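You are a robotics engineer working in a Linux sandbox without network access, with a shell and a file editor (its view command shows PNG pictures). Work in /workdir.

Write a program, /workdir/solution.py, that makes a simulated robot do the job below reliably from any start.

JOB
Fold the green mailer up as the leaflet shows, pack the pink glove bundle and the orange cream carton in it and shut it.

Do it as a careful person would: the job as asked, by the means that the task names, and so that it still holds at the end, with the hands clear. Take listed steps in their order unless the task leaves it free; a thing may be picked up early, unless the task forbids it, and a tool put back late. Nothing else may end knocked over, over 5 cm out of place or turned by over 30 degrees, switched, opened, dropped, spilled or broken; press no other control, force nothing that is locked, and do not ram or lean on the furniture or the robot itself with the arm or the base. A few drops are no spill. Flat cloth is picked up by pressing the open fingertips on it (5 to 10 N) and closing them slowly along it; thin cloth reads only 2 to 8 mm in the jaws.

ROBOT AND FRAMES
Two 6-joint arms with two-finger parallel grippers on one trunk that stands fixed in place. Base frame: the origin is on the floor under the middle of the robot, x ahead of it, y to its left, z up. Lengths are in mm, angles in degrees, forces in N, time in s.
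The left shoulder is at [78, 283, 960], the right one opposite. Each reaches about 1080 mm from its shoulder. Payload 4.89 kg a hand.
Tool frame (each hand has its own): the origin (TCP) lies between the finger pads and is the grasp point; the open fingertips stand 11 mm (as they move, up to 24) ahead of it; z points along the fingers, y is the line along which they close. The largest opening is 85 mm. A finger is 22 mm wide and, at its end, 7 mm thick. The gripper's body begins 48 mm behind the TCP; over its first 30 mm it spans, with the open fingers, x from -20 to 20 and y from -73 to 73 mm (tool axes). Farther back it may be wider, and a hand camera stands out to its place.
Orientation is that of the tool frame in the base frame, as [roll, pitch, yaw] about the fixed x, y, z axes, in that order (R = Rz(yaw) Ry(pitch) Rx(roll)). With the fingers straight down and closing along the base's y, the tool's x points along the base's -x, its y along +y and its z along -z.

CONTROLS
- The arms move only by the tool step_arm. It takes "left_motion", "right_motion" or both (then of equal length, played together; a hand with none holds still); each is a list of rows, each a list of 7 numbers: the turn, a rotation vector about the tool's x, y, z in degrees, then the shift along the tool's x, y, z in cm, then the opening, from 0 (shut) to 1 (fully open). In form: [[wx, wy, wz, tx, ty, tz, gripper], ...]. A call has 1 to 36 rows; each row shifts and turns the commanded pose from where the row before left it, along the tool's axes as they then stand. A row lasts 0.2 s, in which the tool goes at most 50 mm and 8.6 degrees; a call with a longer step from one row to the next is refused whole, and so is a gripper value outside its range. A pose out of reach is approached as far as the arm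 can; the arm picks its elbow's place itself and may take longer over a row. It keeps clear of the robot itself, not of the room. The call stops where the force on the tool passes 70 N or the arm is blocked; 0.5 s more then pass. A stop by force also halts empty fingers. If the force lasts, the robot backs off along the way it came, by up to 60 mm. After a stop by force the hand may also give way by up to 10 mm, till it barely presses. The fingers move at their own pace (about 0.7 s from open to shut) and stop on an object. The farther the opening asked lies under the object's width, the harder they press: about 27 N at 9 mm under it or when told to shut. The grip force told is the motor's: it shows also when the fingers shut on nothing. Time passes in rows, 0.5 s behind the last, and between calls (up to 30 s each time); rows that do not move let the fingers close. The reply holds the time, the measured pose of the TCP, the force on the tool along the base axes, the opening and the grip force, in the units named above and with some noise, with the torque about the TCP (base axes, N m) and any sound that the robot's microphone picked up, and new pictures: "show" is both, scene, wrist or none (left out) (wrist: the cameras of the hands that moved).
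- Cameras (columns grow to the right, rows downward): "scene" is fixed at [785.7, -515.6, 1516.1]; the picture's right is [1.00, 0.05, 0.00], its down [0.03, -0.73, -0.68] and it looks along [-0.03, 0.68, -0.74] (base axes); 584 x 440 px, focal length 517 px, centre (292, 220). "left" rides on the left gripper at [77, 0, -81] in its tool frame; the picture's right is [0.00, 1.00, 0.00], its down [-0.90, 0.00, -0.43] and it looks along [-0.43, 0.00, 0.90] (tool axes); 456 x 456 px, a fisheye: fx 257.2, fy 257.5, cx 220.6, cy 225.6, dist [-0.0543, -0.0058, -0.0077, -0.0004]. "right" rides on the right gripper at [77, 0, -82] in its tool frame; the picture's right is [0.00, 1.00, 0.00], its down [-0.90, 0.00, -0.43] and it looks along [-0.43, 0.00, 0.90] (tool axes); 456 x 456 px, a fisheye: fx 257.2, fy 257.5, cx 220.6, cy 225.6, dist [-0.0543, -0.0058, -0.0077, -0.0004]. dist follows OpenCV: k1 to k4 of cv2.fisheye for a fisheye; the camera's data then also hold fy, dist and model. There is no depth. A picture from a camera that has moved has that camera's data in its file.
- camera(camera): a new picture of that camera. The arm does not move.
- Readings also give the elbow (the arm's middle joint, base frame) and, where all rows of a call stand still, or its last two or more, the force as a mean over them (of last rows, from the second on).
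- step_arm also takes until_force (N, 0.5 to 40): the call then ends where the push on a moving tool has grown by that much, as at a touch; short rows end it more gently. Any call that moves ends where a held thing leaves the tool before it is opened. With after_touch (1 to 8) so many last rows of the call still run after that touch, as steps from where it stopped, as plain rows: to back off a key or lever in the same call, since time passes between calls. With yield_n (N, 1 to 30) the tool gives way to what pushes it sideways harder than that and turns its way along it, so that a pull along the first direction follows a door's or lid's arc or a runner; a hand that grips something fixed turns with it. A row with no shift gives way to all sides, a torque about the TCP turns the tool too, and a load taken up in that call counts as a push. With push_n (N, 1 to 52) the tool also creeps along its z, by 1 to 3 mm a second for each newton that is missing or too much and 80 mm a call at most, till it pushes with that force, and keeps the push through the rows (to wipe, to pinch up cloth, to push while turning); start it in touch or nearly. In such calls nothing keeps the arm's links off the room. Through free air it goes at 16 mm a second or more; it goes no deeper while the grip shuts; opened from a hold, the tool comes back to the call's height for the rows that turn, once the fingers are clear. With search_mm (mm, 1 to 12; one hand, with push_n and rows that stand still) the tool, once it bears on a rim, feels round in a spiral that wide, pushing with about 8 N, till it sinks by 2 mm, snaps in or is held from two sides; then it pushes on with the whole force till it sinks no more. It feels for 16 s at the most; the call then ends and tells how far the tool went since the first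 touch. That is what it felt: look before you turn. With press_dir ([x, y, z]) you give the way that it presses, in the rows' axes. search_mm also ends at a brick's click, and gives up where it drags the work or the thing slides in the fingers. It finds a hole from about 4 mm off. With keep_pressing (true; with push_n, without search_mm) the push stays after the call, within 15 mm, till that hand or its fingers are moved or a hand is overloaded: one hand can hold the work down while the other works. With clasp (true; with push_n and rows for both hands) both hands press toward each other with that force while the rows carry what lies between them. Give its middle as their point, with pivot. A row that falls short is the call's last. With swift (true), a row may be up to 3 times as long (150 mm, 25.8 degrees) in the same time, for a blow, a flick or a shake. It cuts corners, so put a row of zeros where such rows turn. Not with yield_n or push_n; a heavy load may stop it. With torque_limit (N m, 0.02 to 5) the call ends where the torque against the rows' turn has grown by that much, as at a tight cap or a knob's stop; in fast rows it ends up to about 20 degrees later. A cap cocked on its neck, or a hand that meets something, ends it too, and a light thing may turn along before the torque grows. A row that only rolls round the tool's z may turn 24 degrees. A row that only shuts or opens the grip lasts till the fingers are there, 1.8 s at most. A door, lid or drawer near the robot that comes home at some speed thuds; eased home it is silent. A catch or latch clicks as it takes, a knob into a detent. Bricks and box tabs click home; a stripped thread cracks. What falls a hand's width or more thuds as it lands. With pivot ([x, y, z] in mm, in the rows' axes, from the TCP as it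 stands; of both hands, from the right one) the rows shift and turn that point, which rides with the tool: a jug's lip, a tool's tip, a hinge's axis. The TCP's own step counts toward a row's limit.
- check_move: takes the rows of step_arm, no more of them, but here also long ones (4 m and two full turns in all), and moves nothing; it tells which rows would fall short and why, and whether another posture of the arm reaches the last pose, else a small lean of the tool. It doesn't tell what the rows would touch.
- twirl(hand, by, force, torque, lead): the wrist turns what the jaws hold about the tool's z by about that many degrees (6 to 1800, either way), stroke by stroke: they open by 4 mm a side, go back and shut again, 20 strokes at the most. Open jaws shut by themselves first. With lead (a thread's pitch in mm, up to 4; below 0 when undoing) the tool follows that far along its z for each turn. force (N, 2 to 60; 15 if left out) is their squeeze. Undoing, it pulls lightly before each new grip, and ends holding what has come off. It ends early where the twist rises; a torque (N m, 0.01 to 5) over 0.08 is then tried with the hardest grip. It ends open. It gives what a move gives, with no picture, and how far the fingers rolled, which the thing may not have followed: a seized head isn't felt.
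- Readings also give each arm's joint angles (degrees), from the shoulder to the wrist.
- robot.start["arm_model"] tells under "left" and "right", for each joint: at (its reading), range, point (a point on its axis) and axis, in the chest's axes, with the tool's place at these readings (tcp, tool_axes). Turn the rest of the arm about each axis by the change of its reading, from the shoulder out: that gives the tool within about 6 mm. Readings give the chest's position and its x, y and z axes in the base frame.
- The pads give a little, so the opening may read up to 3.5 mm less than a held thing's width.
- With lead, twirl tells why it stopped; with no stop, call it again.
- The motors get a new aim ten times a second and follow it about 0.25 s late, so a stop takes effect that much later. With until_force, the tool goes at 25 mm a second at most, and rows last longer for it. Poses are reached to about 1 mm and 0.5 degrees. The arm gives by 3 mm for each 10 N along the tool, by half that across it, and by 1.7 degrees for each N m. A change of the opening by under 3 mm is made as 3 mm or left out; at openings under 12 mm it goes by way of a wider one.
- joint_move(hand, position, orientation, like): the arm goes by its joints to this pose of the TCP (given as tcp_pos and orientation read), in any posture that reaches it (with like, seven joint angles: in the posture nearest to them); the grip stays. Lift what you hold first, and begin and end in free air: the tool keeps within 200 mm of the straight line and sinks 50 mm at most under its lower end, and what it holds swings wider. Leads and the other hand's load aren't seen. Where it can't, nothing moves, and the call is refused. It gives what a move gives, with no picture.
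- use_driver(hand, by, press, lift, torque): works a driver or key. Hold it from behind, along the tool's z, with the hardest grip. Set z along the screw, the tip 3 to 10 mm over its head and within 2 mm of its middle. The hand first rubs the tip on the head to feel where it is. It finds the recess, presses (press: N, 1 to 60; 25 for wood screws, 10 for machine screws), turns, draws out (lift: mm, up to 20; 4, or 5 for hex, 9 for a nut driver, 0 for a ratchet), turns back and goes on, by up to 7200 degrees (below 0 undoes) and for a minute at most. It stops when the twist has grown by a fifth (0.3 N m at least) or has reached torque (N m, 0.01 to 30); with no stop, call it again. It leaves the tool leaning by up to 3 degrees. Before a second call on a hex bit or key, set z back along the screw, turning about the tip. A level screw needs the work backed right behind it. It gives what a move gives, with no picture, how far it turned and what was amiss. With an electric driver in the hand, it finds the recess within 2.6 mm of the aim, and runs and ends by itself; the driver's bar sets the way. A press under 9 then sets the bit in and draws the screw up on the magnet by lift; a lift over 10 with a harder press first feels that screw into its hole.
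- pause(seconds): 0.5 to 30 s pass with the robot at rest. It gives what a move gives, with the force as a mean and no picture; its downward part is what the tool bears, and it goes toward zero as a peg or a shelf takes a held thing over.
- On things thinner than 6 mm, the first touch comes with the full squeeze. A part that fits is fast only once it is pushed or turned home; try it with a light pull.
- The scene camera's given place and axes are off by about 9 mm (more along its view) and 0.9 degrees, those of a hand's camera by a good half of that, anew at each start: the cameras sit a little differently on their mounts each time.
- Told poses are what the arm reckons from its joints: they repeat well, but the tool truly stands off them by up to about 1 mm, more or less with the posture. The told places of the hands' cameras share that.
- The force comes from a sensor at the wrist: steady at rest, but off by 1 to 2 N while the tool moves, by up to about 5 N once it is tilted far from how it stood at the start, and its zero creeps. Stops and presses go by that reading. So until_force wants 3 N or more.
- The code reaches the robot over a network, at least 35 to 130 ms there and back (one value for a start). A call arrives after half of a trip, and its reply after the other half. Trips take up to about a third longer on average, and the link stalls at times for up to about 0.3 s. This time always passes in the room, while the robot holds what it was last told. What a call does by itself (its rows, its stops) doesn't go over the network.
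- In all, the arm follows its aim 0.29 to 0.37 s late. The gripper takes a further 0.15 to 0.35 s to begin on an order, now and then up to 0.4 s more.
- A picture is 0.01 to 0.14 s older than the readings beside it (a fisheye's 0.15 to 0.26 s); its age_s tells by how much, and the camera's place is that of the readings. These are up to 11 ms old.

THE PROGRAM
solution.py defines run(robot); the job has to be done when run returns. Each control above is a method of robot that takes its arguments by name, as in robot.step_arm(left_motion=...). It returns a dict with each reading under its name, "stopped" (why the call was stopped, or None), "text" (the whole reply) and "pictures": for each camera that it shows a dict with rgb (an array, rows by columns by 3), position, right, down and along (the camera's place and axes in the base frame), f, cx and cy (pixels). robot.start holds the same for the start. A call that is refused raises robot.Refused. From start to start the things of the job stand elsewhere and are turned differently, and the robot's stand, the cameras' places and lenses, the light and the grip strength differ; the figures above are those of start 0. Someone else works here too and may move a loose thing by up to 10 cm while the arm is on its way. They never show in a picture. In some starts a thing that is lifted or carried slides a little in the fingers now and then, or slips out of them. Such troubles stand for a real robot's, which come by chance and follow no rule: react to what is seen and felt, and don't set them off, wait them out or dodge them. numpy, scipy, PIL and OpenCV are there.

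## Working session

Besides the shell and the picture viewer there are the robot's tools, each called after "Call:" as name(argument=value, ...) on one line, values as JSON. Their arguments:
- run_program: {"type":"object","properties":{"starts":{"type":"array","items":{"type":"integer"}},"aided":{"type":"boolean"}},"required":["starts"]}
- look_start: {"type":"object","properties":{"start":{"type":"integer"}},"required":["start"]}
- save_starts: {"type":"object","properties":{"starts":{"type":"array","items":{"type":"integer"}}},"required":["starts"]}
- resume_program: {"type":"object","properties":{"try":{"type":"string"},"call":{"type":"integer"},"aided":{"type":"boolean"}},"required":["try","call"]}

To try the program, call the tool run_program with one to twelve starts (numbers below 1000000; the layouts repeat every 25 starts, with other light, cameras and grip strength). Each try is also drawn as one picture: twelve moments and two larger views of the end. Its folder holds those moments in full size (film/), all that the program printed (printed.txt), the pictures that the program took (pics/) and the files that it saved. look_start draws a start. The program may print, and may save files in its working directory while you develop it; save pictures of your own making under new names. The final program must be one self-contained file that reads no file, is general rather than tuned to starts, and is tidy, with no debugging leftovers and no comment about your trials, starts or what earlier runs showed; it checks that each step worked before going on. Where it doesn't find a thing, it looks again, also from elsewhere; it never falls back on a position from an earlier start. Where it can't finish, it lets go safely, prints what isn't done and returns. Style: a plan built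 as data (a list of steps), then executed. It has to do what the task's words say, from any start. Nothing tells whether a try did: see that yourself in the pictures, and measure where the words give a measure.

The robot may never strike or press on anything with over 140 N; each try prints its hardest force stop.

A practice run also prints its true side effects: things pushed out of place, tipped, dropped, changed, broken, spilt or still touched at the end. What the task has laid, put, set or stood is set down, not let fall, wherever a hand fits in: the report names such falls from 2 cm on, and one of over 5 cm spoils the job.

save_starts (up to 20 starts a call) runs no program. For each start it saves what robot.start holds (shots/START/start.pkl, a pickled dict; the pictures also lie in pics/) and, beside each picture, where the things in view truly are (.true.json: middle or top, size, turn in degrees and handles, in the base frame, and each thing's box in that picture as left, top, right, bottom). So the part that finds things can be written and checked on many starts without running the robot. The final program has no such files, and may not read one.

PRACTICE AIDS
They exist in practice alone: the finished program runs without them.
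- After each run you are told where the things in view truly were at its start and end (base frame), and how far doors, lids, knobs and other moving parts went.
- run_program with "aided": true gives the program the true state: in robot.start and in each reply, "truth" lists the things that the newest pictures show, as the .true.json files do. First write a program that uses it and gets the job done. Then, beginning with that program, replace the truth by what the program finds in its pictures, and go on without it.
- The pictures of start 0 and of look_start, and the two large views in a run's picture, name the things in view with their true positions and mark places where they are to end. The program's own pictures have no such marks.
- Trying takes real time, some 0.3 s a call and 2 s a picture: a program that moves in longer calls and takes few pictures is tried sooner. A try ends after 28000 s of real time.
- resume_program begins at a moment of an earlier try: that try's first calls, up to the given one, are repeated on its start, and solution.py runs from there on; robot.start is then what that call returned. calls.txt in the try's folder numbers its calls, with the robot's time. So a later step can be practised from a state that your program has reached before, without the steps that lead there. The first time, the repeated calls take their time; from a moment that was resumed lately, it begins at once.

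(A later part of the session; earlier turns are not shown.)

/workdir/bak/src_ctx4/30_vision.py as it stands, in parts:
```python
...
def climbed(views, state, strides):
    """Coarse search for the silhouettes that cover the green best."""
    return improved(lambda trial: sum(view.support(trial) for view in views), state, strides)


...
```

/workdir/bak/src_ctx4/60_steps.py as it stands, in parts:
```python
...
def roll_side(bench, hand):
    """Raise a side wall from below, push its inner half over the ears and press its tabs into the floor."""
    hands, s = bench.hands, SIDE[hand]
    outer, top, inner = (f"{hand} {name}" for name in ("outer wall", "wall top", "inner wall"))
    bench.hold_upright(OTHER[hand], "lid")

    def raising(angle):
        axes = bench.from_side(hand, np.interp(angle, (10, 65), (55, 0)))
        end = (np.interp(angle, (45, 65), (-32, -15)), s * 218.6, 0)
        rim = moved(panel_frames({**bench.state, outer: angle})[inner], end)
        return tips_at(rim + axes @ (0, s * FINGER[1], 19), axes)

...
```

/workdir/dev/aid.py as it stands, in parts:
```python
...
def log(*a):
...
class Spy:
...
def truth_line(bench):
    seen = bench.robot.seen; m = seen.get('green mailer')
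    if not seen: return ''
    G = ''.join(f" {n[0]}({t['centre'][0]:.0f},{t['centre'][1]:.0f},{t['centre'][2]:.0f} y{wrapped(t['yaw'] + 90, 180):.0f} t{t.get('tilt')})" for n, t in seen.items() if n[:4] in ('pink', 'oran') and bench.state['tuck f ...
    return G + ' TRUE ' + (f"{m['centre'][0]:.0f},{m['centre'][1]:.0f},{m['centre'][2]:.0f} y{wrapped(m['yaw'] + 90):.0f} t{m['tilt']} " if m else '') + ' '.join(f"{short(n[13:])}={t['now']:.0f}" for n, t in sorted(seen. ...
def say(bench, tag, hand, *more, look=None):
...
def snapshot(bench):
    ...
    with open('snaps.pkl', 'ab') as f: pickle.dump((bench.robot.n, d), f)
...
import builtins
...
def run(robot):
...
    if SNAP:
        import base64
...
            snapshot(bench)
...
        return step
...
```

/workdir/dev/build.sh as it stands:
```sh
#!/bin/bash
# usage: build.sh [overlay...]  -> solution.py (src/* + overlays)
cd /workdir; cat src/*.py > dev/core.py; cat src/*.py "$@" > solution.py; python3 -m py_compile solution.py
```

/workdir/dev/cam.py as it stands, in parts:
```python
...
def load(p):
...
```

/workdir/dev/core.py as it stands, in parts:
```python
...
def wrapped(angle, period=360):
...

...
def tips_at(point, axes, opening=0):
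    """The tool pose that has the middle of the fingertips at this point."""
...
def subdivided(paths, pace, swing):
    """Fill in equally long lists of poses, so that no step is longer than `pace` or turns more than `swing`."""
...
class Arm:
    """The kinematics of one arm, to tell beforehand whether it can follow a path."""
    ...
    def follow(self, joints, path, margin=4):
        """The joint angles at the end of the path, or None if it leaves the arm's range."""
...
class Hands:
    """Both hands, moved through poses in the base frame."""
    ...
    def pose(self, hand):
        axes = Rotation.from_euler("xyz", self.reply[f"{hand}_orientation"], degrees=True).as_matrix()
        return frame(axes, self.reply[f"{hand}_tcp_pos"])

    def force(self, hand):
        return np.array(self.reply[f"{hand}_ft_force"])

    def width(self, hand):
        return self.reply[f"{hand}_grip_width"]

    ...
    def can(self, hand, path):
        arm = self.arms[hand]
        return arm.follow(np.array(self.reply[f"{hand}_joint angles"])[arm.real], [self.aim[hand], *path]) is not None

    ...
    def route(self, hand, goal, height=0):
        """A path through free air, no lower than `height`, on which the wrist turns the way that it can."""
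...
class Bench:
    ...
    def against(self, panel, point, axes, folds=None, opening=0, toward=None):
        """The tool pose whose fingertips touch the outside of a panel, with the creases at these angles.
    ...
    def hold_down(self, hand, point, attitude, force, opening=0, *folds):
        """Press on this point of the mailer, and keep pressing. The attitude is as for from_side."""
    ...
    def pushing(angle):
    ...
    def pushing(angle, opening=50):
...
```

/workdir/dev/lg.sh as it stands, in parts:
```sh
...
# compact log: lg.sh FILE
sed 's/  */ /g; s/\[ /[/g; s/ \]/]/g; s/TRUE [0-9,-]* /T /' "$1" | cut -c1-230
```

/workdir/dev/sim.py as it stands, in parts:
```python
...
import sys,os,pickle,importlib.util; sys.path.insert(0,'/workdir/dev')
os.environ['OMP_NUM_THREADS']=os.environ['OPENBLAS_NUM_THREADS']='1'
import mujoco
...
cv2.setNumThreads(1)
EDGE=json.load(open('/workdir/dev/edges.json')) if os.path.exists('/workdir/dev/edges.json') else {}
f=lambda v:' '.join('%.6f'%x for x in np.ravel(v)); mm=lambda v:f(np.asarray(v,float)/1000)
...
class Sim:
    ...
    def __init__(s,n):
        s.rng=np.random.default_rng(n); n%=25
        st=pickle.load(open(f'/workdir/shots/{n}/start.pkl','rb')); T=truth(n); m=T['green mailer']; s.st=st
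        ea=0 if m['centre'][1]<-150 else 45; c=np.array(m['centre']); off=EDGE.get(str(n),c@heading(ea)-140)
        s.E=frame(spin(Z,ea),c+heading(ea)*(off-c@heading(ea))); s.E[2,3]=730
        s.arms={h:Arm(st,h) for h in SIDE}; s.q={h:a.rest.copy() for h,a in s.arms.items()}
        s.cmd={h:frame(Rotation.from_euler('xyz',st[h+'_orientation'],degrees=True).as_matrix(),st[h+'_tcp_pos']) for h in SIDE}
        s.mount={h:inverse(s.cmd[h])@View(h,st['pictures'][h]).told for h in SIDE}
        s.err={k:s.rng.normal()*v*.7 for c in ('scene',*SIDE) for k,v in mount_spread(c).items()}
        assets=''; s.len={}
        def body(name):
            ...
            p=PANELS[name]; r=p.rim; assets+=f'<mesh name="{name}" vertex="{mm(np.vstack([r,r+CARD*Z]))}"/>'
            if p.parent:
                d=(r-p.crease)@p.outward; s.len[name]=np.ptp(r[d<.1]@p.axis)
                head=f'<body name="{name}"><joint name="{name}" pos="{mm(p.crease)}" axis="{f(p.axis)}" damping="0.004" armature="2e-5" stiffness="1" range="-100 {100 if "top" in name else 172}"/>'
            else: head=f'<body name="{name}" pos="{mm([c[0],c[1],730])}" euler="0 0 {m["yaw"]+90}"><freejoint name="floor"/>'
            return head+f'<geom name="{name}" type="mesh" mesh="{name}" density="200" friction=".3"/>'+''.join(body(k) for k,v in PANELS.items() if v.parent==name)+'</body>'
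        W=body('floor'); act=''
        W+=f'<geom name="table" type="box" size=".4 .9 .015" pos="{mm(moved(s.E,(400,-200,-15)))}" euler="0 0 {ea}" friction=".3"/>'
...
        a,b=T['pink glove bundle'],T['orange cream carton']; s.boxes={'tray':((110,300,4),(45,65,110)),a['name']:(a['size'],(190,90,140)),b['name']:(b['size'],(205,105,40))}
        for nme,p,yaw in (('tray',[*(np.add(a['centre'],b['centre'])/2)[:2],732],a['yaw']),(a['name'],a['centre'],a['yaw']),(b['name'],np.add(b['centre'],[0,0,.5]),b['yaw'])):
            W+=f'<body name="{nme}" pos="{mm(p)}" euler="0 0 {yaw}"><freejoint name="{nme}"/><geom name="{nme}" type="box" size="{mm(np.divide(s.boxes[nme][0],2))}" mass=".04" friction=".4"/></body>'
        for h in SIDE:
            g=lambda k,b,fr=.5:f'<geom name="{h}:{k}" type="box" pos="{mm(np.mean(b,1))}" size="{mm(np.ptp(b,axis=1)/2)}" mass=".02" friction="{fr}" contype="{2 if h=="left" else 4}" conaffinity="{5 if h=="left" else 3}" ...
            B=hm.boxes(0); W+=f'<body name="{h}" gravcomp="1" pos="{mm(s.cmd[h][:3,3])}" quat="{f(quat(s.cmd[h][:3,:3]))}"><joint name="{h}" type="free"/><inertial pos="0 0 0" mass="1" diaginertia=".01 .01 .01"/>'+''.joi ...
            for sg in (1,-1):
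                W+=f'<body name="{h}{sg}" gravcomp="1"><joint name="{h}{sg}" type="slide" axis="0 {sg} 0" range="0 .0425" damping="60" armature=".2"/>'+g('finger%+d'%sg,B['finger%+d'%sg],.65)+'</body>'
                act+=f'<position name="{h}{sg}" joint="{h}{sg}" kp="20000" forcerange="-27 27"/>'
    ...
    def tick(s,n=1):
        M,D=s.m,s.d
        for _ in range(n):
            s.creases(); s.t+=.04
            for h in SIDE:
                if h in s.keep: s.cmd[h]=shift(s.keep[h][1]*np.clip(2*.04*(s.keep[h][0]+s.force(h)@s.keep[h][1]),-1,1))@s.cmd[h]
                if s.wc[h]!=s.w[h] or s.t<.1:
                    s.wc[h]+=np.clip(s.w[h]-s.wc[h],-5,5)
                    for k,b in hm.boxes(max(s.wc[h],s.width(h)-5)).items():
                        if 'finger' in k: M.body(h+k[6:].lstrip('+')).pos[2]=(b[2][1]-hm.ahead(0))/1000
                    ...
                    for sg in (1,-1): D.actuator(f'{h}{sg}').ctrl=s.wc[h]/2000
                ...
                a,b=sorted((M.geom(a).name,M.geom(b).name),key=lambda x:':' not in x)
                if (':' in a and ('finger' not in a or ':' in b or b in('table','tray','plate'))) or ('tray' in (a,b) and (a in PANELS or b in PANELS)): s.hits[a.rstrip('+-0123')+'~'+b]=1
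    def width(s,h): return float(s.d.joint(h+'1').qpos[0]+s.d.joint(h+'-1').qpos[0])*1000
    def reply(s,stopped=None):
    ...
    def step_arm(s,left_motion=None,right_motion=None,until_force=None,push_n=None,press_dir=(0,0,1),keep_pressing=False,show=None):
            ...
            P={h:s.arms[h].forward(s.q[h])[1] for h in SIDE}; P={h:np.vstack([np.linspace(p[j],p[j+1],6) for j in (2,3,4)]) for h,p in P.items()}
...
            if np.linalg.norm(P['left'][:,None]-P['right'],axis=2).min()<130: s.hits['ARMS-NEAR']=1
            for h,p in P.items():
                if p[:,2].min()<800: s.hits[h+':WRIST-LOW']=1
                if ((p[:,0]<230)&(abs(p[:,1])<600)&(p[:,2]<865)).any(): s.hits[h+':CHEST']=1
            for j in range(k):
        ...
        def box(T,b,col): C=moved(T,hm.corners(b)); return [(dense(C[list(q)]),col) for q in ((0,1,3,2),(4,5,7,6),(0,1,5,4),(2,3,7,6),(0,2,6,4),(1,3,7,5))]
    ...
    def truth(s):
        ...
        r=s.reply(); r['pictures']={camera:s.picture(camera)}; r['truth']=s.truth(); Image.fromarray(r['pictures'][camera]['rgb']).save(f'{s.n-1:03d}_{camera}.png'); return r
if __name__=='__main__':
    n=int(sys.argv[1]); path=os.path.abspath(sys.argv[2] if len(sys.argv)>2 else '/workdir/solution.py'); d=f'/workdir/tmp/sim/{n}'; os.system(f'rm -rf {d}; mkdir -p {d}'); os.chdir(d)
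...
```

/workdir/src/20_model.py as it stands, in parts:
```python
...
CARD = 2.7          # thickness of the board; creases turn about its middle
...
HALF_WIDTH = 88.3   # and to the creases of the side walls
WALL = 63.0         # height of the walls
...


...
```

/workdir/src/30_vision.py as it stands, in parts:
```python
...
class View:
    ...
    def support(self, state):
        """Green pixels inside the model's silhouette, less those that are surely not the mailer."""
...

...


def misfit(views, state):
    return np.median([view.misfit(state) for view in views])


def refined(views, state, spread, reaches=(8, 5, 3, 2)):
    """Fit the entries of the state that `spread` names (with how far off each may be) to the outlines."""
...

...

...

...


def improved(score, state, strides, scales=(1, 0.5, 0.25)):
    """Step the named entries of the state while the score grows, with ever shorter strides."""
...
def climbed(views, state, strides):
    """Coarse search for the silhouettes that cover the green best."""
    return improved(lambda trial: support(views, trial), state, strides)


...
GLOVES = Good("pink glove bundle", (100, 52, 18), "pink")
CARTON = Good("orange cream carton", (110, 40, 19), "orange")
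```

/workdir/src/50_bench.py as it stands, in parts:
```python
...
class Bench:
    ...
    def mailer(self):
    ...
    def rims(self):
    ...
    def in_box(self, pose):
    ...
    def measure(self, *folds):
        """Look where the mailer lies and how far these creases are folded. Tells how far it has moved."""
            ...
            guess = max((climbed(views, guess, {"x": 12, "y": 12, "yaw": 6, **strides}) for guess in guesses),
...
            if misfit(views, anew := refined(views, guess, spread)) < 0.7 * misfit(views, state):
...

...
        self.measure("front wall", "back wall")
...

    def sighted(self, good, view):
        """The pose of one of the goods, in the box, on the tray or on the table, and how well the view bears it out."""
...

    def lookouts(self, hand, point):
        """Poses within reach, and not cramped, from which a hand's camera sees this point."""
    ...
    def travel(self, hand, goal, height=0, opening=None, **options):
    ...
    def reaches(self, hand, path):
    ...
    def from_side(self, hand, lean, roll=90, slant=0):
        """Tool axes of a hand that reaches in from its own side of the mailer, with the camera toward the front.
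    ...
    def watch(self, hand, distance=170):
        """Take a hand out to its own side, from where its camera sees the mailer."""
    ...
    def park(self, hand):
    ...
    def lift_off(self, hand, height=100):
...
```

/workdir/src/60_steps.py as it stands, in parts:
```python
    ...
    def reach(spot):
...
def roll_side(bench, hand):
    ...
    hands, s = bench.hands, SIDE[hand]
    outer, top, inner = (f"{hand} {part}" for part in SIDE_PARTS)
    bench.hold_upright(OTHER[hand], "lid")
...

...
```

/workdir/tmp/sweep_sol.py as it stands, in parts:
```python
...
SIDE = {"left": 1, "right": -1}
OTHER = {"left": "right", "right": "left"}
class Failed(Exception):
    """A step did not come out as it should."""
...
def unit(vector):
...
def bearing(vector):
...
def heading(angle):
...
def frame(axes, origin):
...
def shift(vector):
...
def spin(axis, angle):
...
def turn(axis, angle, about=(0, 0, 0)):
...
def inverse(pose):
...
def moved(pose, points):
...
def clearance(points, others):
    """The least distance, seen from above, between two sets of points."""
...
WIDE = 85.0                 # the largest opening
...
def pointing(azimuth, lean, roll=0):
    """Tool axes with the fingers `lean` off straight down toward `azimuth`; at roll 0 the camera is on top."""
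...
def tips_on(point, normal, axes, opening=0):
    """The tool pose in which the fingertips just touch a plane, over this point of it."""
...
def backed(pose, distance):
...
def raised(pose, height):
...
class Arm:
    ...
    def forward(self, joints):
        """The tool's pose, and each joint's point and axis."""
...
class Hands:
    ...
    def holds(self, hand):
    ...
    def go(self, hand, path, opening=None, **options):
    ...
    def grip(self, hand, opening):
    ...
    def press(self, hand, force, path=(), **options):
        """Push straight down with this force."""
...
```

```bash
cd /workdir; cat > src/70_packing.py <<'E'
# ---------------------------------------------------------------- packing

CARRY = WALL + 18       # height of a carried thing's underside
GRASPS = ((0, 0, 0), (15, 0, 0), (30, 0, 0), (38, 0, 10), (45, 0, 20), (30, 7, 0), (45, 7, 20))


def find(bench, good):
    """Look for a thing with all cameras, and if need be from above the tray and from above the box."""
    behind = moved(bench.mailer, 150 * X)
    for hand, point in ((None, None), (bench.tray_hand, bench.tray.mean(axis=0)), (bench.near_hand, behind)):
        if hand and (lookout := next(bench.lookouts(hand, point + 80 * Z), None)) is not None:
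            bench.park(OTHER[hand])
            bench.travel(hand, lookout, 260, WIDE)
        sightings = [bench.sighted(good, view) for view in bench.views("scene", *SIDE)]
        for pose, share in sorted(sightings, key=lambda sighting: -sighting[1]):
            if share > 0.4 and (inverse(bench.edge) @ pose)[0, 3] > 0:
                return pose
    raise Failed(f"the {good.name} is not in sight")


def grasp_on(bench, hand, good, pose):
    """The most upright grasp across a thing that the hand reaches: by lean, cant and offset toward its near end."""
    way = pose[:3, 3] - bench.hands.arms[hand].base
    pose = pose if way @ pose[:3, 0] > 0 else pose @ turn(Z, 180)
    for lean, cant, offset in GRASPS:
        axes = spin(X, np.sign(way @ pose[:3, 1]) * cant) @ pointing(0, lean, 180 if lean < 40 else 0)
        grasp = pose @ tips_on(np.array([-offset, 0, 3 if lean else 6]), Z, axes, good.width)
        if bench.reaches(hand, [shift(8 * unit(way)) @ raised(grasp, 45), grasp]):
            return grasp
    return None


def side_of(bench, pose):
    return "left" if (inverse(bench.mailer) @ pose)[1, 3] > 0 else "right"


def nudge(bench, hand, good, pose, goal, axes):
    """Slide a thing under the fingertips."""
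    tips = tips_on(moved(pose, good.height * Z), Z, axes, 12)
    bench.travel(hand, raised(tips, 30), CARRY + 30, 12)
    bench.hands.go(hand, [raised(tips, 4)], pace=15)
    bench.hands.press(hand, 8, rest=6)
    bench.hands.press(hand, 8, [goal @ inverse(pose) @ bench.hands.aim[hand]], pace=5, swing=3)
    say(bench, "nudged", hand, look=hand)
    bench.lift_off(hand, CARRY)


def pick(bench, hand, good, pose):
    """Look closely, take the thing gently by its sides and lift it."""
    hands = bench.hands
    for _ in range(6):
        grasp = grasp_on(bench, hand, good, pose)
        if grasp is None:
            if bench.drawn and pose[2, 3] > bench.state["z"]:
                raise Failed(f"the {good.name} lies out of reach")
            way = bearing(pose[:3, 3] - hands.arms[hand].base)
            goal = shift(-40 * heading(way)) @ pose
            nudge(bench, hand, good, pose, goal, pointing(way, 40, -90 * SIDE[hand]))
            bench.drawn, pose = True, goal
            continue
        crossing = side_of(bench, hands.aim[hand]) != side_of(bench, pose)
        bench.travel(hand, raised(grasp, 45), 260 if crossing else 120, good.width + 24)
        seen, share = bench.sighted(good, *bench.views(hand))
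        say(bench, f"close look {share:.2f}", hand, share and seen[:3, 3], (inverse(pose) @ grasp)[:3, 2] * 100, look=hand)
        if share < 0.6:
            pose = find(bench, good)
            continue
        settled, pose = np.linalg.norm((seen - pose)[:3, 3]) < 8, seen
        if settled and (grasp := grasp_on(bench, hand, good, pose)) is not None:
            break
    else:
        raise Failed(f"the {good.name} keeps eluding the hand")
    bench.travel(hand, raised(grasp, 30))
    if hands.go(hand, [grasp], pace=6, until_force=8):
        raise Failed(f"the fingers do not get down beside the {good.name}")
    for squeeze in (2, 5):
        hands.grip(hand, good.width - squeeze)
        if hands.holds(hand):
            break
    say(bench, "gripped", hand, hands.reply[f"{hand}_grasp_force"])
    bench.loads[hand] = inverse(pose) @ grasp
    hands.go(hand, [raised(grasp, 40)], pace=15, laden=True)
    if not hands.holds(hand):
        raise Failed(f"the {good.name} is not in the hand")


def lower(bench, hand, goal):
    """Lower what the hand holds till it bears. Tells whether that is at its goal."""
    hands = bench.hands
    hands.go(hand, [raised(goal, 25)], pace=5, until_force=6, laden=True)
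    hands.go(hand, [raised(goal, -3)], pace=3, until_force=5, laden=True)
    say(bench, "down", hand, hands.pose(hand)[2, 3] - goal[2, 3], look=hand)
    return hands.pose(hand)[2, 3] - goal[2, 3] < 18


def release(bench, hand, spread):
    bench.hands.grip(hand, min(WIDE, bench.hands.width(hand) + spread))
    bench.loads.pop(hand, None)


def lay_nearer(bench, hand):
    """Lay what the hand holds on a free place between the tray and the box."""
    taken, held = np.vstack([bench.tray, bench.rims()]), bench.loads[hand]
    ends = moved(inverse(bench.edge), [bench.tray.mean(axis=0), bench.mailer[:3, 3]])[:, 1]
    spots = [bench.edge @ shift((inset, along, 0)) for inset in (70, 100, 130) for along in np.linspace(*ends, 25)]
    for spot in sorted(spots, key=lambda spot: -min(100, clearance(spot[:3, 3], taken)))[:12]:
        for goal in (spot @ held, spot @ turn(Z, 180) @ held):
            if goal[:3, 2] @ spot[:3, 0] > -0.01 and bench.reaches(hand, [raised(goal, 45), goal]):
                bench.travel(hand, raised(goal, 45), pace=25, laden=True)
                lower(bench, hand, goal)
                release(bench, hand, 20)
                bench.lift_off(hand, CARRY)
                return
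    raise Failed("there is no free place to lay a thing down")


def way_in(bench, hand, held, side):
    """Tool poses that bring a held thing from this side round the lid's wing and into the box, if within reach."""
    s = SIDE[side]
    places = [(40, s * 205, CARRY), (-58, s * 118, CARRY), (-58, s * 30, CARRY), (-8, 0, CARRY), (0, 0, bench.stack)]
    for yaw in (-90 * SIDE[hand], 90 * SIDE[hand]):
        *path, beyond = (bench.mailer @ frame(spin(Z, yaw), place) @ held for place in [*places, (10, 0, CARRY)])
        if held[2, 2] < -0.999 and bench.reaches(hand, [*path, beyond]):
            return path
    return None


def leave_box(bench, hand):
    axes = bench.hands.aim[hand][:3, :3]
    bench.hands.go(hand, [frame(axes, moved(bench.mailer, (x, 0, CARRY + 30))) for x in (-8, -80)], pace=15)
    bench.watch(hand)


def put_in(bench, hand, side):
    """Carry what the hand holds into the box and set it down there. Tells whether that could be done."""
    if (path := way_in(bench, hand, bench.loads[hand], side)) is None:
        return False
    bench.hands.travel(hand, path[0], path[0][2, 3], pace=25, laden=True)
    bench.measure("lid")
    if (path := way_in(bench, hand, bench.loads[hand], side)) is None:
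        return False
    bench.hands.go(hand, path[:-1], pace=25, laden=True)
    if not lower(bench, hand, path[-1]):
        bench.hands.go(hand, path[-2::-1], pace=25, laden=True)
        return False
    release(bench, hand, 6)
    bench.lift_off(hand, 30)
    leave_box(bench, hand)
    return True


def fetch(bench, good, pose):
    """Bring a thing into the box, or else nearer to it: it fits in only under an upright hand."""
    hand = side = side_of(bench, pose)
    for packer in (OTHER[side], side):
        grasp = grasp_on(bench, packer, good, pose)
        if grasp is not None and way_in(bench, packer, inverse(pose) @ grasp, side):
            hand = packer
    bench.watch(OTHER[hand], 170 if hand == side else 360)
    pick(bench, hand, good, pose)
    if not put_in(bench, hand, side):
        lay_nearer(bench, hand)


def pack(bench, good):
    """Lay a thing lengthwise in the middle of the box, where the lid's flap and wings pass it."""
    for _ in range(6):
        bench.measure("lid")
        pose = find(bench, good)
        lie = inverse(bench.mailer) @ pose
        say(bench, "found", "right", lie[:3, 3], round(bearing(lie[:, 0])))
        if not bench.in_box(pose):
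            fetch(bench, good, pose)
        elif (abs(moved(lie, good.points)[:, :2]) > (45, 70)).any():
            hand, middle = bench.near_hand, frame(spin(Z, np.sign(lie[1, 0]) * 90), lie[2, 3] * Z)
            axes = bench.from_side(hand, 0)
            bench.travel(hand, frame(axes, moved(bench.mailer, (-80, 0, CARRY + 30))), 150, 12)
            nudge(bench, hand, good, pose, bench.mailer @ middle, axes)
            leave_box(bench, hand)
        else:
            bench.stack += good.height
            return
    raise Failed(f"the {good.name} does not lie in the box")


E
cat > src/80_plan.py <<'E'
# ---------------------------------------------------------------- the plan

def folding_in(side, flap, handle):
    return f"fold in the {side} {flap}", fold_in, (side, flap, handle), [f"{side} {flap}"]


def rolling_over(side):
    return f"roll the {side} side over", roll_side, (side,), [f"{side} {part}" for part in SIDE_PARTS]


PLAN = [    # what is to be done, the function and its arguments, and the creases that it folds
    ("find the mailer and the tray", survey, (), []),
    ("raise the front wall", raise_front_wall, (), ["front wall"]),
    ("raise the back wall", raise_back_wall, (), ["back wall"]),
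    folding_in("right", "back ear", "lid"),
    folding_in("left", "front ear", "front wall"),
    folding_in("right", "front ear", "front wall"),
    folding_in("left", "back ear", "lid"),
    rolling_over("left"),
    rolling_over("right"),
    folding_in("right", "lid wing", "lid"),
    folding_in("left", "lid wing", "lid corner"),
    ("crease the tuck flap", fold_flap, (), ["lid", "tuck flap"]),
    (f"pack the {GLOVES.name}", pack, (GLOVES,), []),
    (f"pack the {CARTON.name}", pack, (CARTON,), []),
    ("shut the lid", shut_lid, (), ["lid", "tuck flap"]),
]
TRIES = 4


def recover(bench, creases):
    """Set down or let go of what is held, take the hands clear and look anew how the mailer stands."""
    hands, trouble = bench.hands, (Failed, bench.robot.Refused)
    for hand in sorted(SIDE, key=lambda hand: hand in bench.grasps or hand in hands.sunk):
        with suppress(*trouble):
            if hand in bench.loads and hands.holds(hand):
                height = (hands.aim[hand] @ inverse(bench.loads[hand]))[2, 3] - bench.state["z"]
                lower(bench, hand, raised(hands.aim[hand], -height))
        with suppress(*trouble):
            release(bench, hand, 20 if hands.holds(hand) else 0)
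            if hands.aim[hand][2, 3] < bench.state["z"] + 240:
                hands.go(hand, [raised(backed(hands.aim[hand], 70), 30)], pace=20)
    bench.grasps.clear()
    bench.loads.clear()
    for hand in SIDE:
        with suppress(*trouble):
            bench.park(hand)
            if bench.tray is not None:
                bench.watch(hand)
    if bench.tray is not None:
        bench.reassess(creases)


def run(robot):
    bench = Bench(robot)
    for number, (words, action, arguments, creases) in enumerate(PLAN):
        for _ in range(TRIES):
            try:
                action(bench, *arguments)
                break
            except (Failed, robot.Refused) as trouble:
                print(f"Could not {words}: {trouble}")
                recover(bench, creases)
        else:
            print("Not done:", "; ".join(step[0] for step in PLAN[number:]))
            return
    print("The mailer is folded, packed and shut.")
E
python3 - <<'E'
p='/workdir/src/50_bench.py'; s=open(p).read()
s=s.replace('''    def sighted(''','''    def reassess(self, creases):
        """Measure the mailer when nothing is known of these creases."""
        self.measure("front wall", "back wall")
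        views = self.views("scene", *SIDE)
        trials = [{**self.state, **dict(zip(creases, angles))} for angles in product((0, 30, 60, 90), repeat=len(creases))]
        self.state = max(trials, key=lambda trial: support(views, trial))
        self.measure(*{"front wall", "back wall", *creases})

    def sighted(''')
s=s.replace("key=lambda trial: sum(view.support(trial) for view in views))","key=lambda trial: support(views, trial))")
open(p,'w').write(s)
p='/workdir/src/30_vision.py'; s=open(p).read()
s=s.replace('''def misfit(views, state):
    return np.median([view.misfit(state) for view in views])


''','')
s=s.replace('''def refined(''','''def support(views, state):
    return sum(view.support(state) for view in views)


def misfit(views, state):
    return np.median([view.misfit(state) for view in views])


def refined(''').replace("improved(lambda trial: sum(view.support(trial) for view in views), state, strides)","improved(lambda trial: support(views, trial), state, strides)")
open(p,'w').write(s)
p='/workdir/src/20_model.py'; s=open(p).read()
s=s.replace('''# height of the walls
''','''# height of the walls
SIDE_PARTS = ("outer wall", "wall top", "inner wall")
''')
open(p,'w').write(s)
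p='/workdir/src/60_steps.py'; s=open(p).read()
s=s.replace('''(f"{hand} {name}" for name in ("outer wall", "wall top", "inner wall"))''','''(f"{hand} {part}" for part in SIDE_PARTS)''')
open(p,'w').write(s)
p='/workdir/dev/aid.py'; s=open(p).read()
s=s[:s.index('SNAP = None')]+'''SNAP, FIRST, LAST = None, 0, 99
import builtins
def print(*a, **k):
    if 'file' not in k: log('>>', *a)
    builtins.print(*a, **k)
plain_run, PlainBench = run, Bench
def run(robot):
    global PLAN, Bench
    robot = Spy(robot)
    if SNAP:
        import base64
        robot.n, d = pickle.loads(base64.b64decode(SNAP)); robot.start = {**robot.start, **d.pop('start')}
        def Bench(robot):
            bench = PlainBench(robot); vars(bench.hands).update(d.pop('hands')); vars(bench).update(d); return bench
    def logged(i, words, action):
        def step(bench, *args):
            try: action(bench, *args)
            except Exception as e:
                log(f'XX [{robot.n}]', '<'.join(f'{f.name}:{f.lineno}' for f in traceback.extract_tb(e.__traceback__)[:0:-1]), *[(inverse(bench.mailer) @ bench.hands.pose(h))[:3, 3] for h in SIDE]); raise
            snapshot(bench)
            log(f'== [{robot.n}] t={robot.t:.0f} #{i}', words)
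            if action is survey: log('edge', round(bearing(bench.edge[:, 0])), 'n.p %.0f' % (bench.edge[:3, 3] @ bench.edge[:3, 0]), 'tray', bench.tray.mean(axis=0), len(bench.tray))
        return step
    PLAN = [(w, logged(i, w, a), *rest) for i, (w, a, *rest) in enumerate(PLAN)][FIRST:LAST]
    try: plain_run(robot)
    except Exception: log(traceback.format_exc()[-900:])
'''
open(p,'w').write(s)
p='/workdir/dev/sim.py'; s=open(p).read()
s=s.replace("""        a,b=T['pink glove""","""        W+='<geom name="plate" type="box" size=".15 .55 .03" pos=".04 0 .78"/>'
        a,b=T['pink glove""")
s=s.replace("b in('table','tray')","b in('table','tray','plate')").replace("((p[:,0]<150)&(abs(p[:,1])<480)&(p[:,2]<1030)).any()","((p[:,0]<230)&(abs(p[:,1])<600)&(p[:,2]<865)).any()")
s=s.replace("if np.linalg.norm(P['left'][:,None]","if any(np.linalg.norm(P[h][5:,None]-s.arms[g].forward(s.q[g])[1][:2],axis=2).min()<150 for h in SIDE for g in SIDE): s.hits['SHOULDER']=1\n            if np.linalg.norm(P['left'][:,None]")
open(p,'w').write(s)
E
cat > dev/sweep.sh <<'E'
#!/bin/bash
# sweep.sh N... : stand-in runs of the present solution.py
cd /workdir; cp solution.py tmp/sweep_sol.py; printf '%s\n' "$@" | xargs -P2 -I{} python3 dev/sim.py {} tmp/sweep_sol.py >/dev/null
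E
cat > dev/sum.sh <<'E'
#!/bin/bash
# sum.sh DIR... : failures and hits only
for d in "$@"; do echo "--- $d: $(grep '^==' $d/log.txt | tail -1)"; awk '/^==/{n=substr($4,2)+1} /HIT|^XX|^>> [CN]|Error|thud|stopped/ && !/touch|as much as was asked/{print "  #" n+0, $0}' $d/log.txt | sed 's/  */ /g' | cut -c1-170 | head -${N:-7}; done
E
chmod +x dev/*.sh; echo 'TRIES = 1' > tmp/one.py; dev/build.sh dev/aid.py tmp/one.py; time dev/sweep.sh 17 22; dev/sum.sh tmp/sim/{17,22}
```

```text
--- tmp/sim/17: == [16] t=24 #0 find the mailer and the tray
 #1 XX [40] travel:616<travel:719<watch:744<raise_front_wall:917 [ 15. 46.7 118.1] [-148.4 -16.4 169.4]
 #1 >> Could not raise the front wall: the left hand cannot reach its next place
 #1 >> Not done: raise the front wall; raise the back wall; fold in the right back ear; fold in the left front ear; fold in the right front ear; fold in the left back ear
--- tmp/sim/22: == [16] t=23 #0 find the mailer and the tray
 #1 XX [32] travel:616<travel:719<arrive:724<hold_down:772<raise_front_wall:898 [-359.1 466.8 270.1] [ 10. -0. 123.7]
 #1 >> Could not raise the front wall: the right hand cannot reach its next place
 #1 >> Not done: raise the front wall; raise the back wall; fold in the right back ear; fold in the left front ear; fold in the right front ear; fold in the left back ear
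real	0m22.072s
user	0m35.376s
sys	0m0.457s
```

```bash
cd /workdir; cat > dev/dry.py <<'E'
"""kinematics-only run with ideal outcomes. usage: dry.py N..."""
import sys,os,pickle,json,traceback; os.environ['OMP_NUM_THREADS']=os.environ['OPENBLAS_NUM_THREADS']='1'
sys.path.insert(0,'/workdir/dev')
import core; from vis import *
EDGE=json.load(open('/workdir/dev/edges.json')); core.say=lambda *a,**k:None; Bench.note=lambda *a:None
def why(arm,q,path):
    P=subdivided([path],20,5)[0]; L=arm.limits; 
    for i in range(1,len(P)):
        arm.limits=L*100-[999,-999]; q=arm.follow(q,P[i-1:i+1]); arm.limits=L
        if q is None: return f'far@{i}/{len(P)-1}'
        b=(q<L[:,0]+4)|(q>L[:,1]-4)
        if b.any(): return f'J{b.argmax()+1}={q[b.argmax()]:.0f}@{i}/{len(P)-1}'
class Dry:
    class Refused(Exception): pass
    def __init__(s,n):
        s.start=st=pickle.load(open(f'/workdir/shots/{n}/start.pkl','rb')); s.arms={h:Arm(st,h) for h in SIDE}; s.q={h:a.rest.copy() for h,a in s.arms.items()}
        s.cmd={h:frame(Rotation.from_euler('xyz',st[h+'_orientation'],degrees=True).as_matrix(),st[h+'_tcp_pos']) for h in SIDE}; s.w={h:85 for h in SIDE}; s.notes={}; s.step=0
    def flag(s,k,v):
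        fr=[f for f in traceback.extract_stack(limit=9) if 'core' in f.filename and f.name not in('move','go','travel','press')][-1]
        k=f'#{s.step}{k}'
        if k not in s.notes or v<s.notes[k][0]: s.notes[k]=(round(v),f'{fr.name}:{fr.lineno}')
    def pause(s,seconds): pass
    def step_arm(s,left_motion=None,right_motion=None,push_n=0,**k):
        R={h:np.array(m) for h,m in (('left',left_motion),('right',right_motion)) if m is not None}
        for h,r in R.items():
            for row in r:
                D=s.cmd[h]@frame(spin(row[:3],1),row[3:6]*10); q=s.arms[h].follow(s.q[h],[s.cmd[h],D],1)
                if q is None: raise Failed(h+' '+str(why(s.arms[h],s.q[h],[s.cmd[h],D])))
                s.q[h],s.cmd[h],s.w[h]=q,D,row[6]*85
                F={g:s.arms[g].forward(s.q[g]) for g in SIDE}; J={g:np.vstack([f[1],backed(f[0],80)[:3,3]]) for g,f in F.items()}
                P={g:np.vstack([np.linspace(p[j],p[j+1],6) for j in (2,3,4,5)]) for g,p in J.items()}; p=P[h]; c=h[0]
                if (d:=np.linalg.norm(P['left'][:,None]-P['right'],axis=2).min())<135: s.flag('near',d)
                if (d:=p[:18,2].min())<815: s.flag(c+'low',d)
                if (d:=np.hypot(np.maximum(0,p[:,0]-175),np.maximum(0,p[:,2]-797)).min())<70: s.flag(c+'plate',d)
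                if (d:=min(np.linalg.norm(p[5:,None]-np.vstack([J[g][0],np.linspace(J[g][1],J[g][2],5)[:3]]),axis=2).min() for g in SIDE))<170: s.flag(c+'shoulder',d)
                if abs(q[4])<14 or abs(q[4])>160: s.flag(c+'J5',min(abs(q[4]),180-abs(q[4])))
                if q[2]<18: s.flag(c+'elbow',q[2])
        r={'stopped':None,'text':'click'}
        for h in SIDE:
            r.update({h+'_tcp_pos':s.cmd[h][:3,3],h+'_orientation':Rotation.from_matrix(s.cmd[h][:3,:3]).as_euler('xyz',degrees=True),h+'_ft_force':[0,0,push_n],h+'_grasp_force':20,h+'_grip_width':s.w[h] or (3 if h in s.bench.grasps else 9.5),h+'_joint angles':np.insert(s.q[h],2,0)})
        return r
def dry(n):
    T=truth(n); m=T['green mailer']; robot=Dry(n); b=robot.bench=Bench(robot); c=np.array([*m['centre'][:2],730.]); ea=0 if c[1]<-150 else 45; told=[]
    G={g:frame(spin(Z,T[g.name]['yaw']+90*(T[g.name]['size'][1]>T[g.name]['size'][0])),(*T[g.name]['centre'][:2],734)) for g in (GLOVES,CARTON)}
    def survey(b):
        for h in SIDE:
            k=0
            for p in islice(b.lookouts(h,c),3): b.travel(h,p,130,WIDE); k+=1
            if k<3: told.append(f'{h} views {k}')
            b.park(h)
        b.state.update(x=c[0],y=c[1],z=730,yaw=wrapped(m['yaw']+90)); b.edge=frame(spin(Z,ea),c+heading(ea)*(EDGE[str(n)]-c@heading(ea)))
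        b.tray=moved(frame(G[GLOVES][:3,:3],(G[GLOVES]+G[CARTON])[:3,3]/2),[(x,y,0) for x in np.linspace(-150,150,31) for y in np.linspace(-55,55,12)])
    def measure(*f):
        if robot.step==1 and 'front wall' in f: b.state['front wall']=80
        return 0
    b.measure=measure; b.views=lambda *c:c; b.sighted=lambda g,v:(G[g],1)
    def rel(b,h,sp):
        g=(GLOVES,CARTON)[robot.step-12]; told.append(f'{g.name[0]}:{h[0]}{np.degrees(np.arccos(min(1,-b.loads[h][2,2]))):.0f}'); G[g]=b.hands.aim[h]@inverse(b.loads.pop(h)); G[g][2,3]=730
        if not b.in_box(G[g]): told.append(f'(spot {clearance(G[g][:3,3],b.rims()):.0f},{clearance(G[g][:3,3],b.tray):.0f})')
    def nud(b,h,g,p,goal,ax): nudge(b,h,g,p,goal,ax); G[g]=goal; told.append('drag')
    def trav(self,h,goal,height=0,opening=None,**o):
        if self.route(h,goal,height) is None:
            a=self.aim[h]; raise Failed(h+' '+str(why(self.arms[h],robot.q[h],[a,*(raised(p,max(0,height-p[2,3])) for p in (a,goal)),goal])))
        TRAV(self,h,goal,height,opening,**o)
    core.release=rel; core.nudge=nud; Hands.travel=trav
    try:
        for robot.step,(w,act,args,_) in enumerate(PLAN): (act if robot.step else survey)(b,*args)
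    except Failed as e: told.append(f'FAIL #{robot.step} {e} '+'<'.join(f'{f.name}:{f.lineno}' for f in traceback.extract_tb(e.__traceback__)[::-1] if 'core' in f.filename and f.name not in('move','go','travel')))
    return f"{n} ({b.state['x']:.0f},{b.state['y']:.0f} i{(inverse(b.edge)@b.mailer)[0,3] if b.edge is not None else 0:.0f}) "+' '.join(told)+' | '+' '.join(f'{k}={v[0]}@{v[1]}' for k,v in robot.notes.items())
TRAV=Hands.travel
if __name__=='__main__':
    from multiprocessing import Pool
    for l in Pool(2).imap(dry,[int(a) for a in sys.argv[1:]] or range(25)): print(l)
E
time python3 dev/dry.py 17 1 16 14 4 5 13 3 10 21 22 12
```

```text
17 (542,316 i70) FAIL #1 left J3=160@15/21 watch:744<raise_front_wall:917 | 
1 (561,296 i70) FAIL #1 left J3=161@17/21 watch:744<raise_front_wall:917 | 
16 (519,267 i70) FAIL #1 left J3=160@11/21 watch:744<raise_front_wall:917 | 
14 (504,212 i70) FAIL #1 left J3=161@10/21 watch:744<raise_front_wall:917 | 
4 (513,203 i70) FAIL #1 left J3=161@11/21 watch:744<raise_front_wall:917 | 
5 (509,207 i70) FAIL #1 left J3=161@11/21 watch:744<raise_front_wall:917 | 
13 (447,127 i70) FAIL #1 left J3=161@8/21 watch:744<raise_front_wall:917 | #1rplate=32@raise_front_wall:910
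3 (483,162 i70) FAIL #1 left J3=160@9/21 watch:744<raise_front_wall:917 | #1rplate=60@raise_front_wall:910
10 (406,-142 i70) FAIL #1 right J3=161@5/21 watch:744<raise_front_wall:917 | #1rshoulder=150@lift_off:750 #1lshoulder=153@raise_front_wall:910 #1lplate=28@raise_front_wall:910 #1near=132@raise_front_wall:911
21 (506,-138 i70) FAIL #1 right J3=161@14/21 watch:744<raise_front_wall:917 | #1lplate=49@raise_front_wall:910 #1near=128@raise_front_wall:911
22 (406,-159 i70) FAIL #1 right J3=160@10/10 arrive:724<hold_down:772<raise_front_wall:898 | 
12 (456,-156 i70) FAIL #1 right J3=160@9/21 watch:744<raise_front_wall:917 | #1lplate=31@raise_front_wall:910 #1near=130@raise_front_wall:911
real	0m4.048s
user	0m7.093s
sys	0m0.089s
```

```bash
cd /workdir; cat > tmp/scanB.py <<'E'
import sys; sys.path.insert(0,'/workdir/dev')
from dry import *
r=Dry(22); A=r.arms['left']; b=Bench(r)
for y,yaw,off,lean in product((-150,-280),(-45,-60),(-20,-35),(45,38)):
    b.state.update(x=406,y=y,z=730,yaw=yaw); ax=pointing(yaw+off,lean,-90)
    u=raised(b.against('front wall',(-106,-45),ax,{'front wall':0}),-22); o=shift(-40*b.mailer[:3,0])@u
    path=b.hands.route('left',o,830)
    if not path: print(y,yaw,off,lean,'none'); continue
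    q=A.follow(A.rest,[b.hands.aim['left'],*path]); J=np.vstack([A.forward(q)[1],backed(o,80)[:3,3]])
    print(y,yaw,off,lean,q.round(),J[3].round(),J[4].round(),J[5].round(),np.hypot(np.maximum(0,J[3:,0]-175),np.maximum(0,J[3:,2]-797)).round(), round(336-u[0,3]))
E
python3 tmp/scanB.py
```

```text
-150 -45 -20 45 [  46.   55.  139.  237.   77. -104.] [232. 233. 822.] [141. 144. 822.] [221.  28. 820.] [62. 25. 52. 65.] 44
-150 -45 -20 38 [  47.   48.  138.  223.   79. -104.] [240. 215. 853.] [147. 129. 853.] [228.  14. 834.] [86. 56. 65. 69.] 43
-150 -45 -35 45 [  39.   53.  139.  230.   62. -122.] [255. 256. 831.] [176. 157. 831.] [250.  37. 820.] [87. 34. 79. 83.] 40
-150 -45 -35 38 [  41.   47.  139.  216.   67. -122.] [262. 235. 861.] [178. 139. 861.] [253.  22. 834.] [108.  64.  87.  85.] 39
-150 -60 -20 45 [  32.   53.  142.  229.   58. -129.] [256. 291. 836.] [190. 183. 836.] [273.  70. 820.] [ 90.  41. 101. 106.] 25
-150 -60 -20 38 [  35.   46.  141.  217.   64. -129.] [265. 270. 865.] [193. 165. 865.] [276.  55. 834.] [113.  70. 108. 108.] 25
-150 -60 -35 45 [  27.   48.  141.  210.   49. -150.] [285. 297. 856.] [227. 184. 856.] [304.  71. 820.] [124.  78. 131. 125.] 20
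-150 -60 -35 38 [  31.   43.  140.  201.   56. -149.] [291. 275. 881.] [227. 166. 881.] [303.  56. 834.] [144.  99. 133. 125.] 21
-280 -45 -20 45 [ 58.  54. 120. 218.  85. -95.] [261.  90. 821.] [153.  22. 821.] [ 221. -102.  820.] [89. 24. 52. 65.] 44
-280 -45 -20 38 [ 58.  50. 119. 206.  86. -96.] [268.  74. 852.] [160.   7. 852.] [ 228. -116.  834.] [108.  55.  65.  69.] 43
-280 -45 -35 45 [  52.   53.  120.  215.   70. -111.] [292. 114. 825.] [192.  36. 825.] [251. -93. 820.] [120.  33.  79.  83.] 40
-280 -45 -35 38 [  53.   49.  119.  203.   74. -112.] [295.  95. 856.] [193.  18. 856.] [ 253. -108.  834.] [134.  62.  87.  85.] 39
-280 -60 -20 45 [  47.   53.  124.  217.   67. -115.] [302. 152. 827.] [209.  65. 827.] [274. -60. 820.] [130.  45. 101. 106.] 25
-280 -60 -20 38 [  49.   48.  123.  204.   71. -116.] [306. 132. 858.] [210.  48. 858.] [276. -75. 834.] [144.  70. 108. 108.] 25
-280 -60 -35 45 [  42.   51.  123.  205.   56. -133.] [332. 163. 839.] [247.  69. 839.] [304. -59. 820.] [163.  84. 131. 125.] 20
-280 -60 -35 38 [  45.   47.  121.  194.   62. -134.] [334. 141. 869.] [245.  50. 869.] [303. -74. 834.] [174. 100. 133. 125.] 21
```

```bash
cd /workdir; cat > dev/ed.py <<'E'
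def ed(name, *pairs):
    import glob
    p=glob.glob(f'/workdir/src/{name}*')[0] if name[0].isdigit() else '/workdir/'+name; s=open(p).read()
    for a,b in zip(pairs[::2],pairs[1::2]):
        if isinstance(a,tuple):
            i=s.index(a[0]); j=s.index(a[1],i); s=s[:i]+b+s[j:]
        else:
            assert s.count(a)==1,(s.count(a),a); s=s.replace(a,b)
    open(p,'w').write(s)
E
PYTHONPATH=dev python3 - <<'E'
from ed import ed
ed('60',('    tray, middle = moved','    tips = tips_at(np.array([10'),'''    tray = moved(inverse(bench.edge), bench.tray)[:, 1]
    along = max(0, tray.max() + 270) if tray.mean() < 0 else min(0, tray.min() - 270)
    spot = bench.edge @ shift(along * Y)
    lie = turn(Z, np.clip(bearing(-moved(inverse(spot), hands.arms[OTHER[hand]].base)), -55, 55))
    goal = spot @ shift(-(moved(lie, lifting_point(OTHER[hand], lie))[0] + 38) * X) @ lie
''',
'def slide_to_edge(','''def lifting_point(hand, lie):
    """Where this hand gets under the front wall of a blank that lies so to the table's edge."""
    return np.array([-108, np.clip(SIDE[hand] * 35 + 2 * bearing(lie[:, 0]), -45, 45), 0])


def slide_to_edge(''',
('    bench.hold_down(holder, (15','    def pushing'),'''    bench.hold_down(holder, (15, -s * 35, CARD), (30, 90, s * bench.state["yaw"]), 30)
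    lie = inverse(bench.edge) @ bench.mailer
    point = lifting_point(hand, lie)
    if start < 20 and moved(lie, point)[0] > -20:
        raise Failed("the front wall does not stand out over the table's edge")
    way = wrapped(bearing(moved(bench.mailer, point) - hands.arms[hand].base) - bench.state["yaw"])
    axes = pointing(bench.state["yaw"] + np.clip(2 * way, -35, 35), 40, -90 * s)

''',
'against("front wall", point, axes','against("front wall", point[:2], axes',
'pushing(start + 8), -22)','pushing(start + 8), -32)','shift(-45 * bench.mailer[:3, 0]) @ under, 100','shift(-38 * bench.mailer[:3, 0]) @ under, 100')
ed('50',('        place = moved(self.mailer, (-10','    def park'),'''        place = self.mailer[:3, 3] + (-10, SIDE[hand] * distance, distance)
        self.travel(hand, frame(pointing(-90 * SIDE[hand], 50), place), 150, WIDE)

''')
E
dev/build.sh dev/aid.py; python3 dev/dry.py 17 1 16 14 4 5 13 3 10 21 22 12
```

```text
17 (663,253 i112) p:r15 (spot 91,85) p:r0 FAIL #13 right J6=172@10/31 nudge:1182<pick:1200<fetch:1302<pack:1315 | #2llow=814@slip_under:958 #11rlow=801@hold_down:775
1 (695,221 i112) p:r30 (spot 103,107) p:r0 FAIL #13 right J6=173@11/32 nudge:1182<pick:1200<fetch:1302<pack:1315 | #2llow=814@slip_under:958 #11rlow=808@hold_down:775
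16 (661,185 i112) p:r15 (spot 96,92) p:r0 o:r45 (spot 96,92) o:r0 | #2llow=814@slip_under:958 #11rlow=814@hold_down:775 #14rlow=814@hold_down:775
14 (646,162 i136) p:r0 o:r30 (spot 100,104) o:r0 | #2llow=814@slip_under:958 #13relbow=17@pick:1204
4 (643,166 i136) drag p:r31 (spot 168,112) p:r0 FAIL #13 the orange cream carton lies out of reach pick:1197<fetch:1302<pack:1315 | #2llow=814@slip_under:958
5 (643,166 i136) drag p:r45 (spot 140,114) p:r0 o:r31 (spot 140,114) o:r0 | #2llow=814@slip_under:958 #12relbow=12@lay_nearer:1251
13 (593,109 i160) p:r0 o:r15 (spot 179,107) o:r0 | #2llow=814@slip_under:958
3 (623,149 i160) p:r0 o:r38 (spot 222,103) o:r0 | #2llow=814@slip_under:958
10 (397,-284 i61) FAIL #2 right far@10/14 arrive:724<pinch:793<prop_up_lid:972<raise_back_wall:997 | #1lplate=53@raise_front_wall:916
21 (497,-276 i61) FAIL #2 right J3=160@9/14 arrive:724<pinch:793<prop_up_lid:972<raise_back_wall:997 | 
22 (397,-300 i61) FAIL #2 right far@10/14 arrive:724<pinch:793<prop_up_lid:972<raise_back_wall:997 | #1lplate=55@raise_front_wall:916
12 (447,-313 i61) FAIL #2 right J3=160@9/14 arrive:724<pinch:793<prop_up_lid:972<raise_back_wall:997 | 
```

```bash
cd /workdir; cat > tmp/scanG.py <<'E'
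import sys; sys.path.insert(0,'/workdir/dev')
from dry import *
def spare(b,h,g,pose,lean,cant,offset,roll,skew):
    way=pose[:3,3]-b.hands.arms[h].base; way[2]=0
    pose=pose if way@pose[:3,0]>0 else pose@turn(Z,180)
    sg=np.sign(way@pose[:3,1]); axes=spin(X,sg*cant)@pointing(sg*skew,lean,roll); gr=pose@tips_on(np.array([-offset,0,3]),Z,axes,g.width)
    best=None
    for d in range(-90,31,10):
        if b.reaches(h,[shift(d*unit(way))@raised(gr,45),shift(d*unit(way))@gr]): best=d
    return best if best is not None else -99
for n,g in ((17,CARTON),(1,CARTON),(4,GLOVES),(4,CARTON),(5,GLOVES),(5,CARTON)):
    r=Dry(n); b=Bench(r); t=truth(n)[g.name]; pose=frame(spin(Z,t['yaw']+90*(t['size'][1]>t['size'][0])),(*t['centre'][:2],734))
    for h in ('right','left'):
        print(n,g.name[0],h[0],*[f"{c}:{spare(b,h,g,pose,*c)}".replace(' ','') for c in ((0,0,0,180,0),(0,10,0,180,0),(0,20,0,180,0),(38,0,25,180,0),(38,10,25,180,8),(45,0,25,0,0),(55,0,25,0,0),(55,0,25,0,-8),(45,10,25,0,8))])
E
python3 tmp/scanG.py
```

```text
17 o r (0,0,0,180,0):-99 (0,10,0,180,0):-99 (0,20,0,180,0):-99 (38,0,25,180,0):-20 (38,10,25,180,8):-10 (45,0,25,0,0):-10 (55,0,25,0,0):0 (55,0,25,0,-8):-10 (45,10,25,0,8):0
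17 o l (0,0,0,180,0):-80 (0,10,0,180,0):-40 (0,20,0,180,0):0 (38,0,25,180,0):-10 (38,10,25,180,8):30 (45,0,25,0,0):-10 (55,0,25,0,0):-10 (55,0,25,0,-8):-30 (45,10,25,0,8):30
1 o r (0,0,0,180,0):-99 (0,10,0,180,0):-99 (0,20,0,180,0):-99 (38,0,25,180,0):-40 (38,10,25,180,8):-20 (45,0,25,0,0):-30 (55,0,25,0,0):-20 (55,0,25,0,-8):-30 (45,10,25,0,8):-10
1 o l (0,0,0,180,0):-99 (0,10,0,180,0):-90 (0,20,0,180,0):-50 (38,0,25,180,0):-80 (38,10,25,180,8):-40 (45,0,25,0,0):-80 (55,0,25,0,0):-80 (55,0,25,0,-8):-99 (45,10,25,0,8):-40
4 p r (0,0,0,180,0):-60 (0,10,0,180,0):-10 (0,20,0,180,0):30 (38,0,25,180,0):-50 (38,10,25,180,8):0 (45,0,25,0,0):-50 (55,0,25,0,0):-50 (55,0,25,0,-8):-80 (45,10,25,0,8):0
4 p l (0,0,0,180,0):-99 (0,10,0,180,0):-99 (0,20,0,180,0):-99 (38,0,25,180,0):-10 (38,10,25,180,8):20 (45,0,25,0,0):0 (55,0,25,0,0):10 (55,0,25,0,-8):0 (45,10,25,0,8):30
4 o r (0,0,0,180,0):-90 (0,10,0,180,0):-50 (0,20,0,180,0):-10 (38,0,25,180,0):-50 (38,10,25,180,8):0 (45,0,25,0,0):-50 (55,0,25,0,0):-60 (55,0,25,0,-8):-80 (45,10,25,0,8):-10
4 o l (0,0,0,180,0):-99 (0,10,0,180,0):-99 (0,20,0,180,0):-99 (38,0,25,180,0):-99 (38,10,25,180,8):-99 (45,0,25,0,0):-99 (55,0,25,0,0):-99 (55,0,25,0,-8):-99 (45,10,25,0,8):-90
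5 p r (0,0,0,180,0):-99 (0,10,0,180,0):-80 (0,20,0,180,0):-50 (38,0,25,180,0):-40 (38,10,25,180,8):0 (45,0,25,0,0):-40 (55,0,25,0,0):-40 (55,0,25,0,-8):-60 (45,10,25,0,8):0
5 p l (0,0,0,180,0):-99 (0,10,0,180,0):-99 (0,20,0,180,0):-99 (38,0,25,180,0):-99 (38,10,25,180,8):-90 (45,0,25,0,0):-80 (55,0,25,0,0):-80 (55,0,25,0,-8):-80 (45,10,25,0,8):-80
5 o r (0,0,0,180,0):-60 (0,10,0,180,0):-20 (0,20,0,180,0):20 (38,0,25,180,0):0 (38,10,25,180,8):30 (45,0,25,0,0):0 (55,0,25,0,0):0 (55,0,25,0,-8):-20 (45,10,25,0,8):30
5 o l (0,0,0,180,0):-99 (0,10,0,180,0):-99 (0,20,0,180,0):-99 (38,0,25,180,0):30 (38,10,25,180,8):30 (45,0,25,0,0):30 (55,0,25,0,0):30 (55,0,25,0,-8):30 (45,10,25,0,8):30
```

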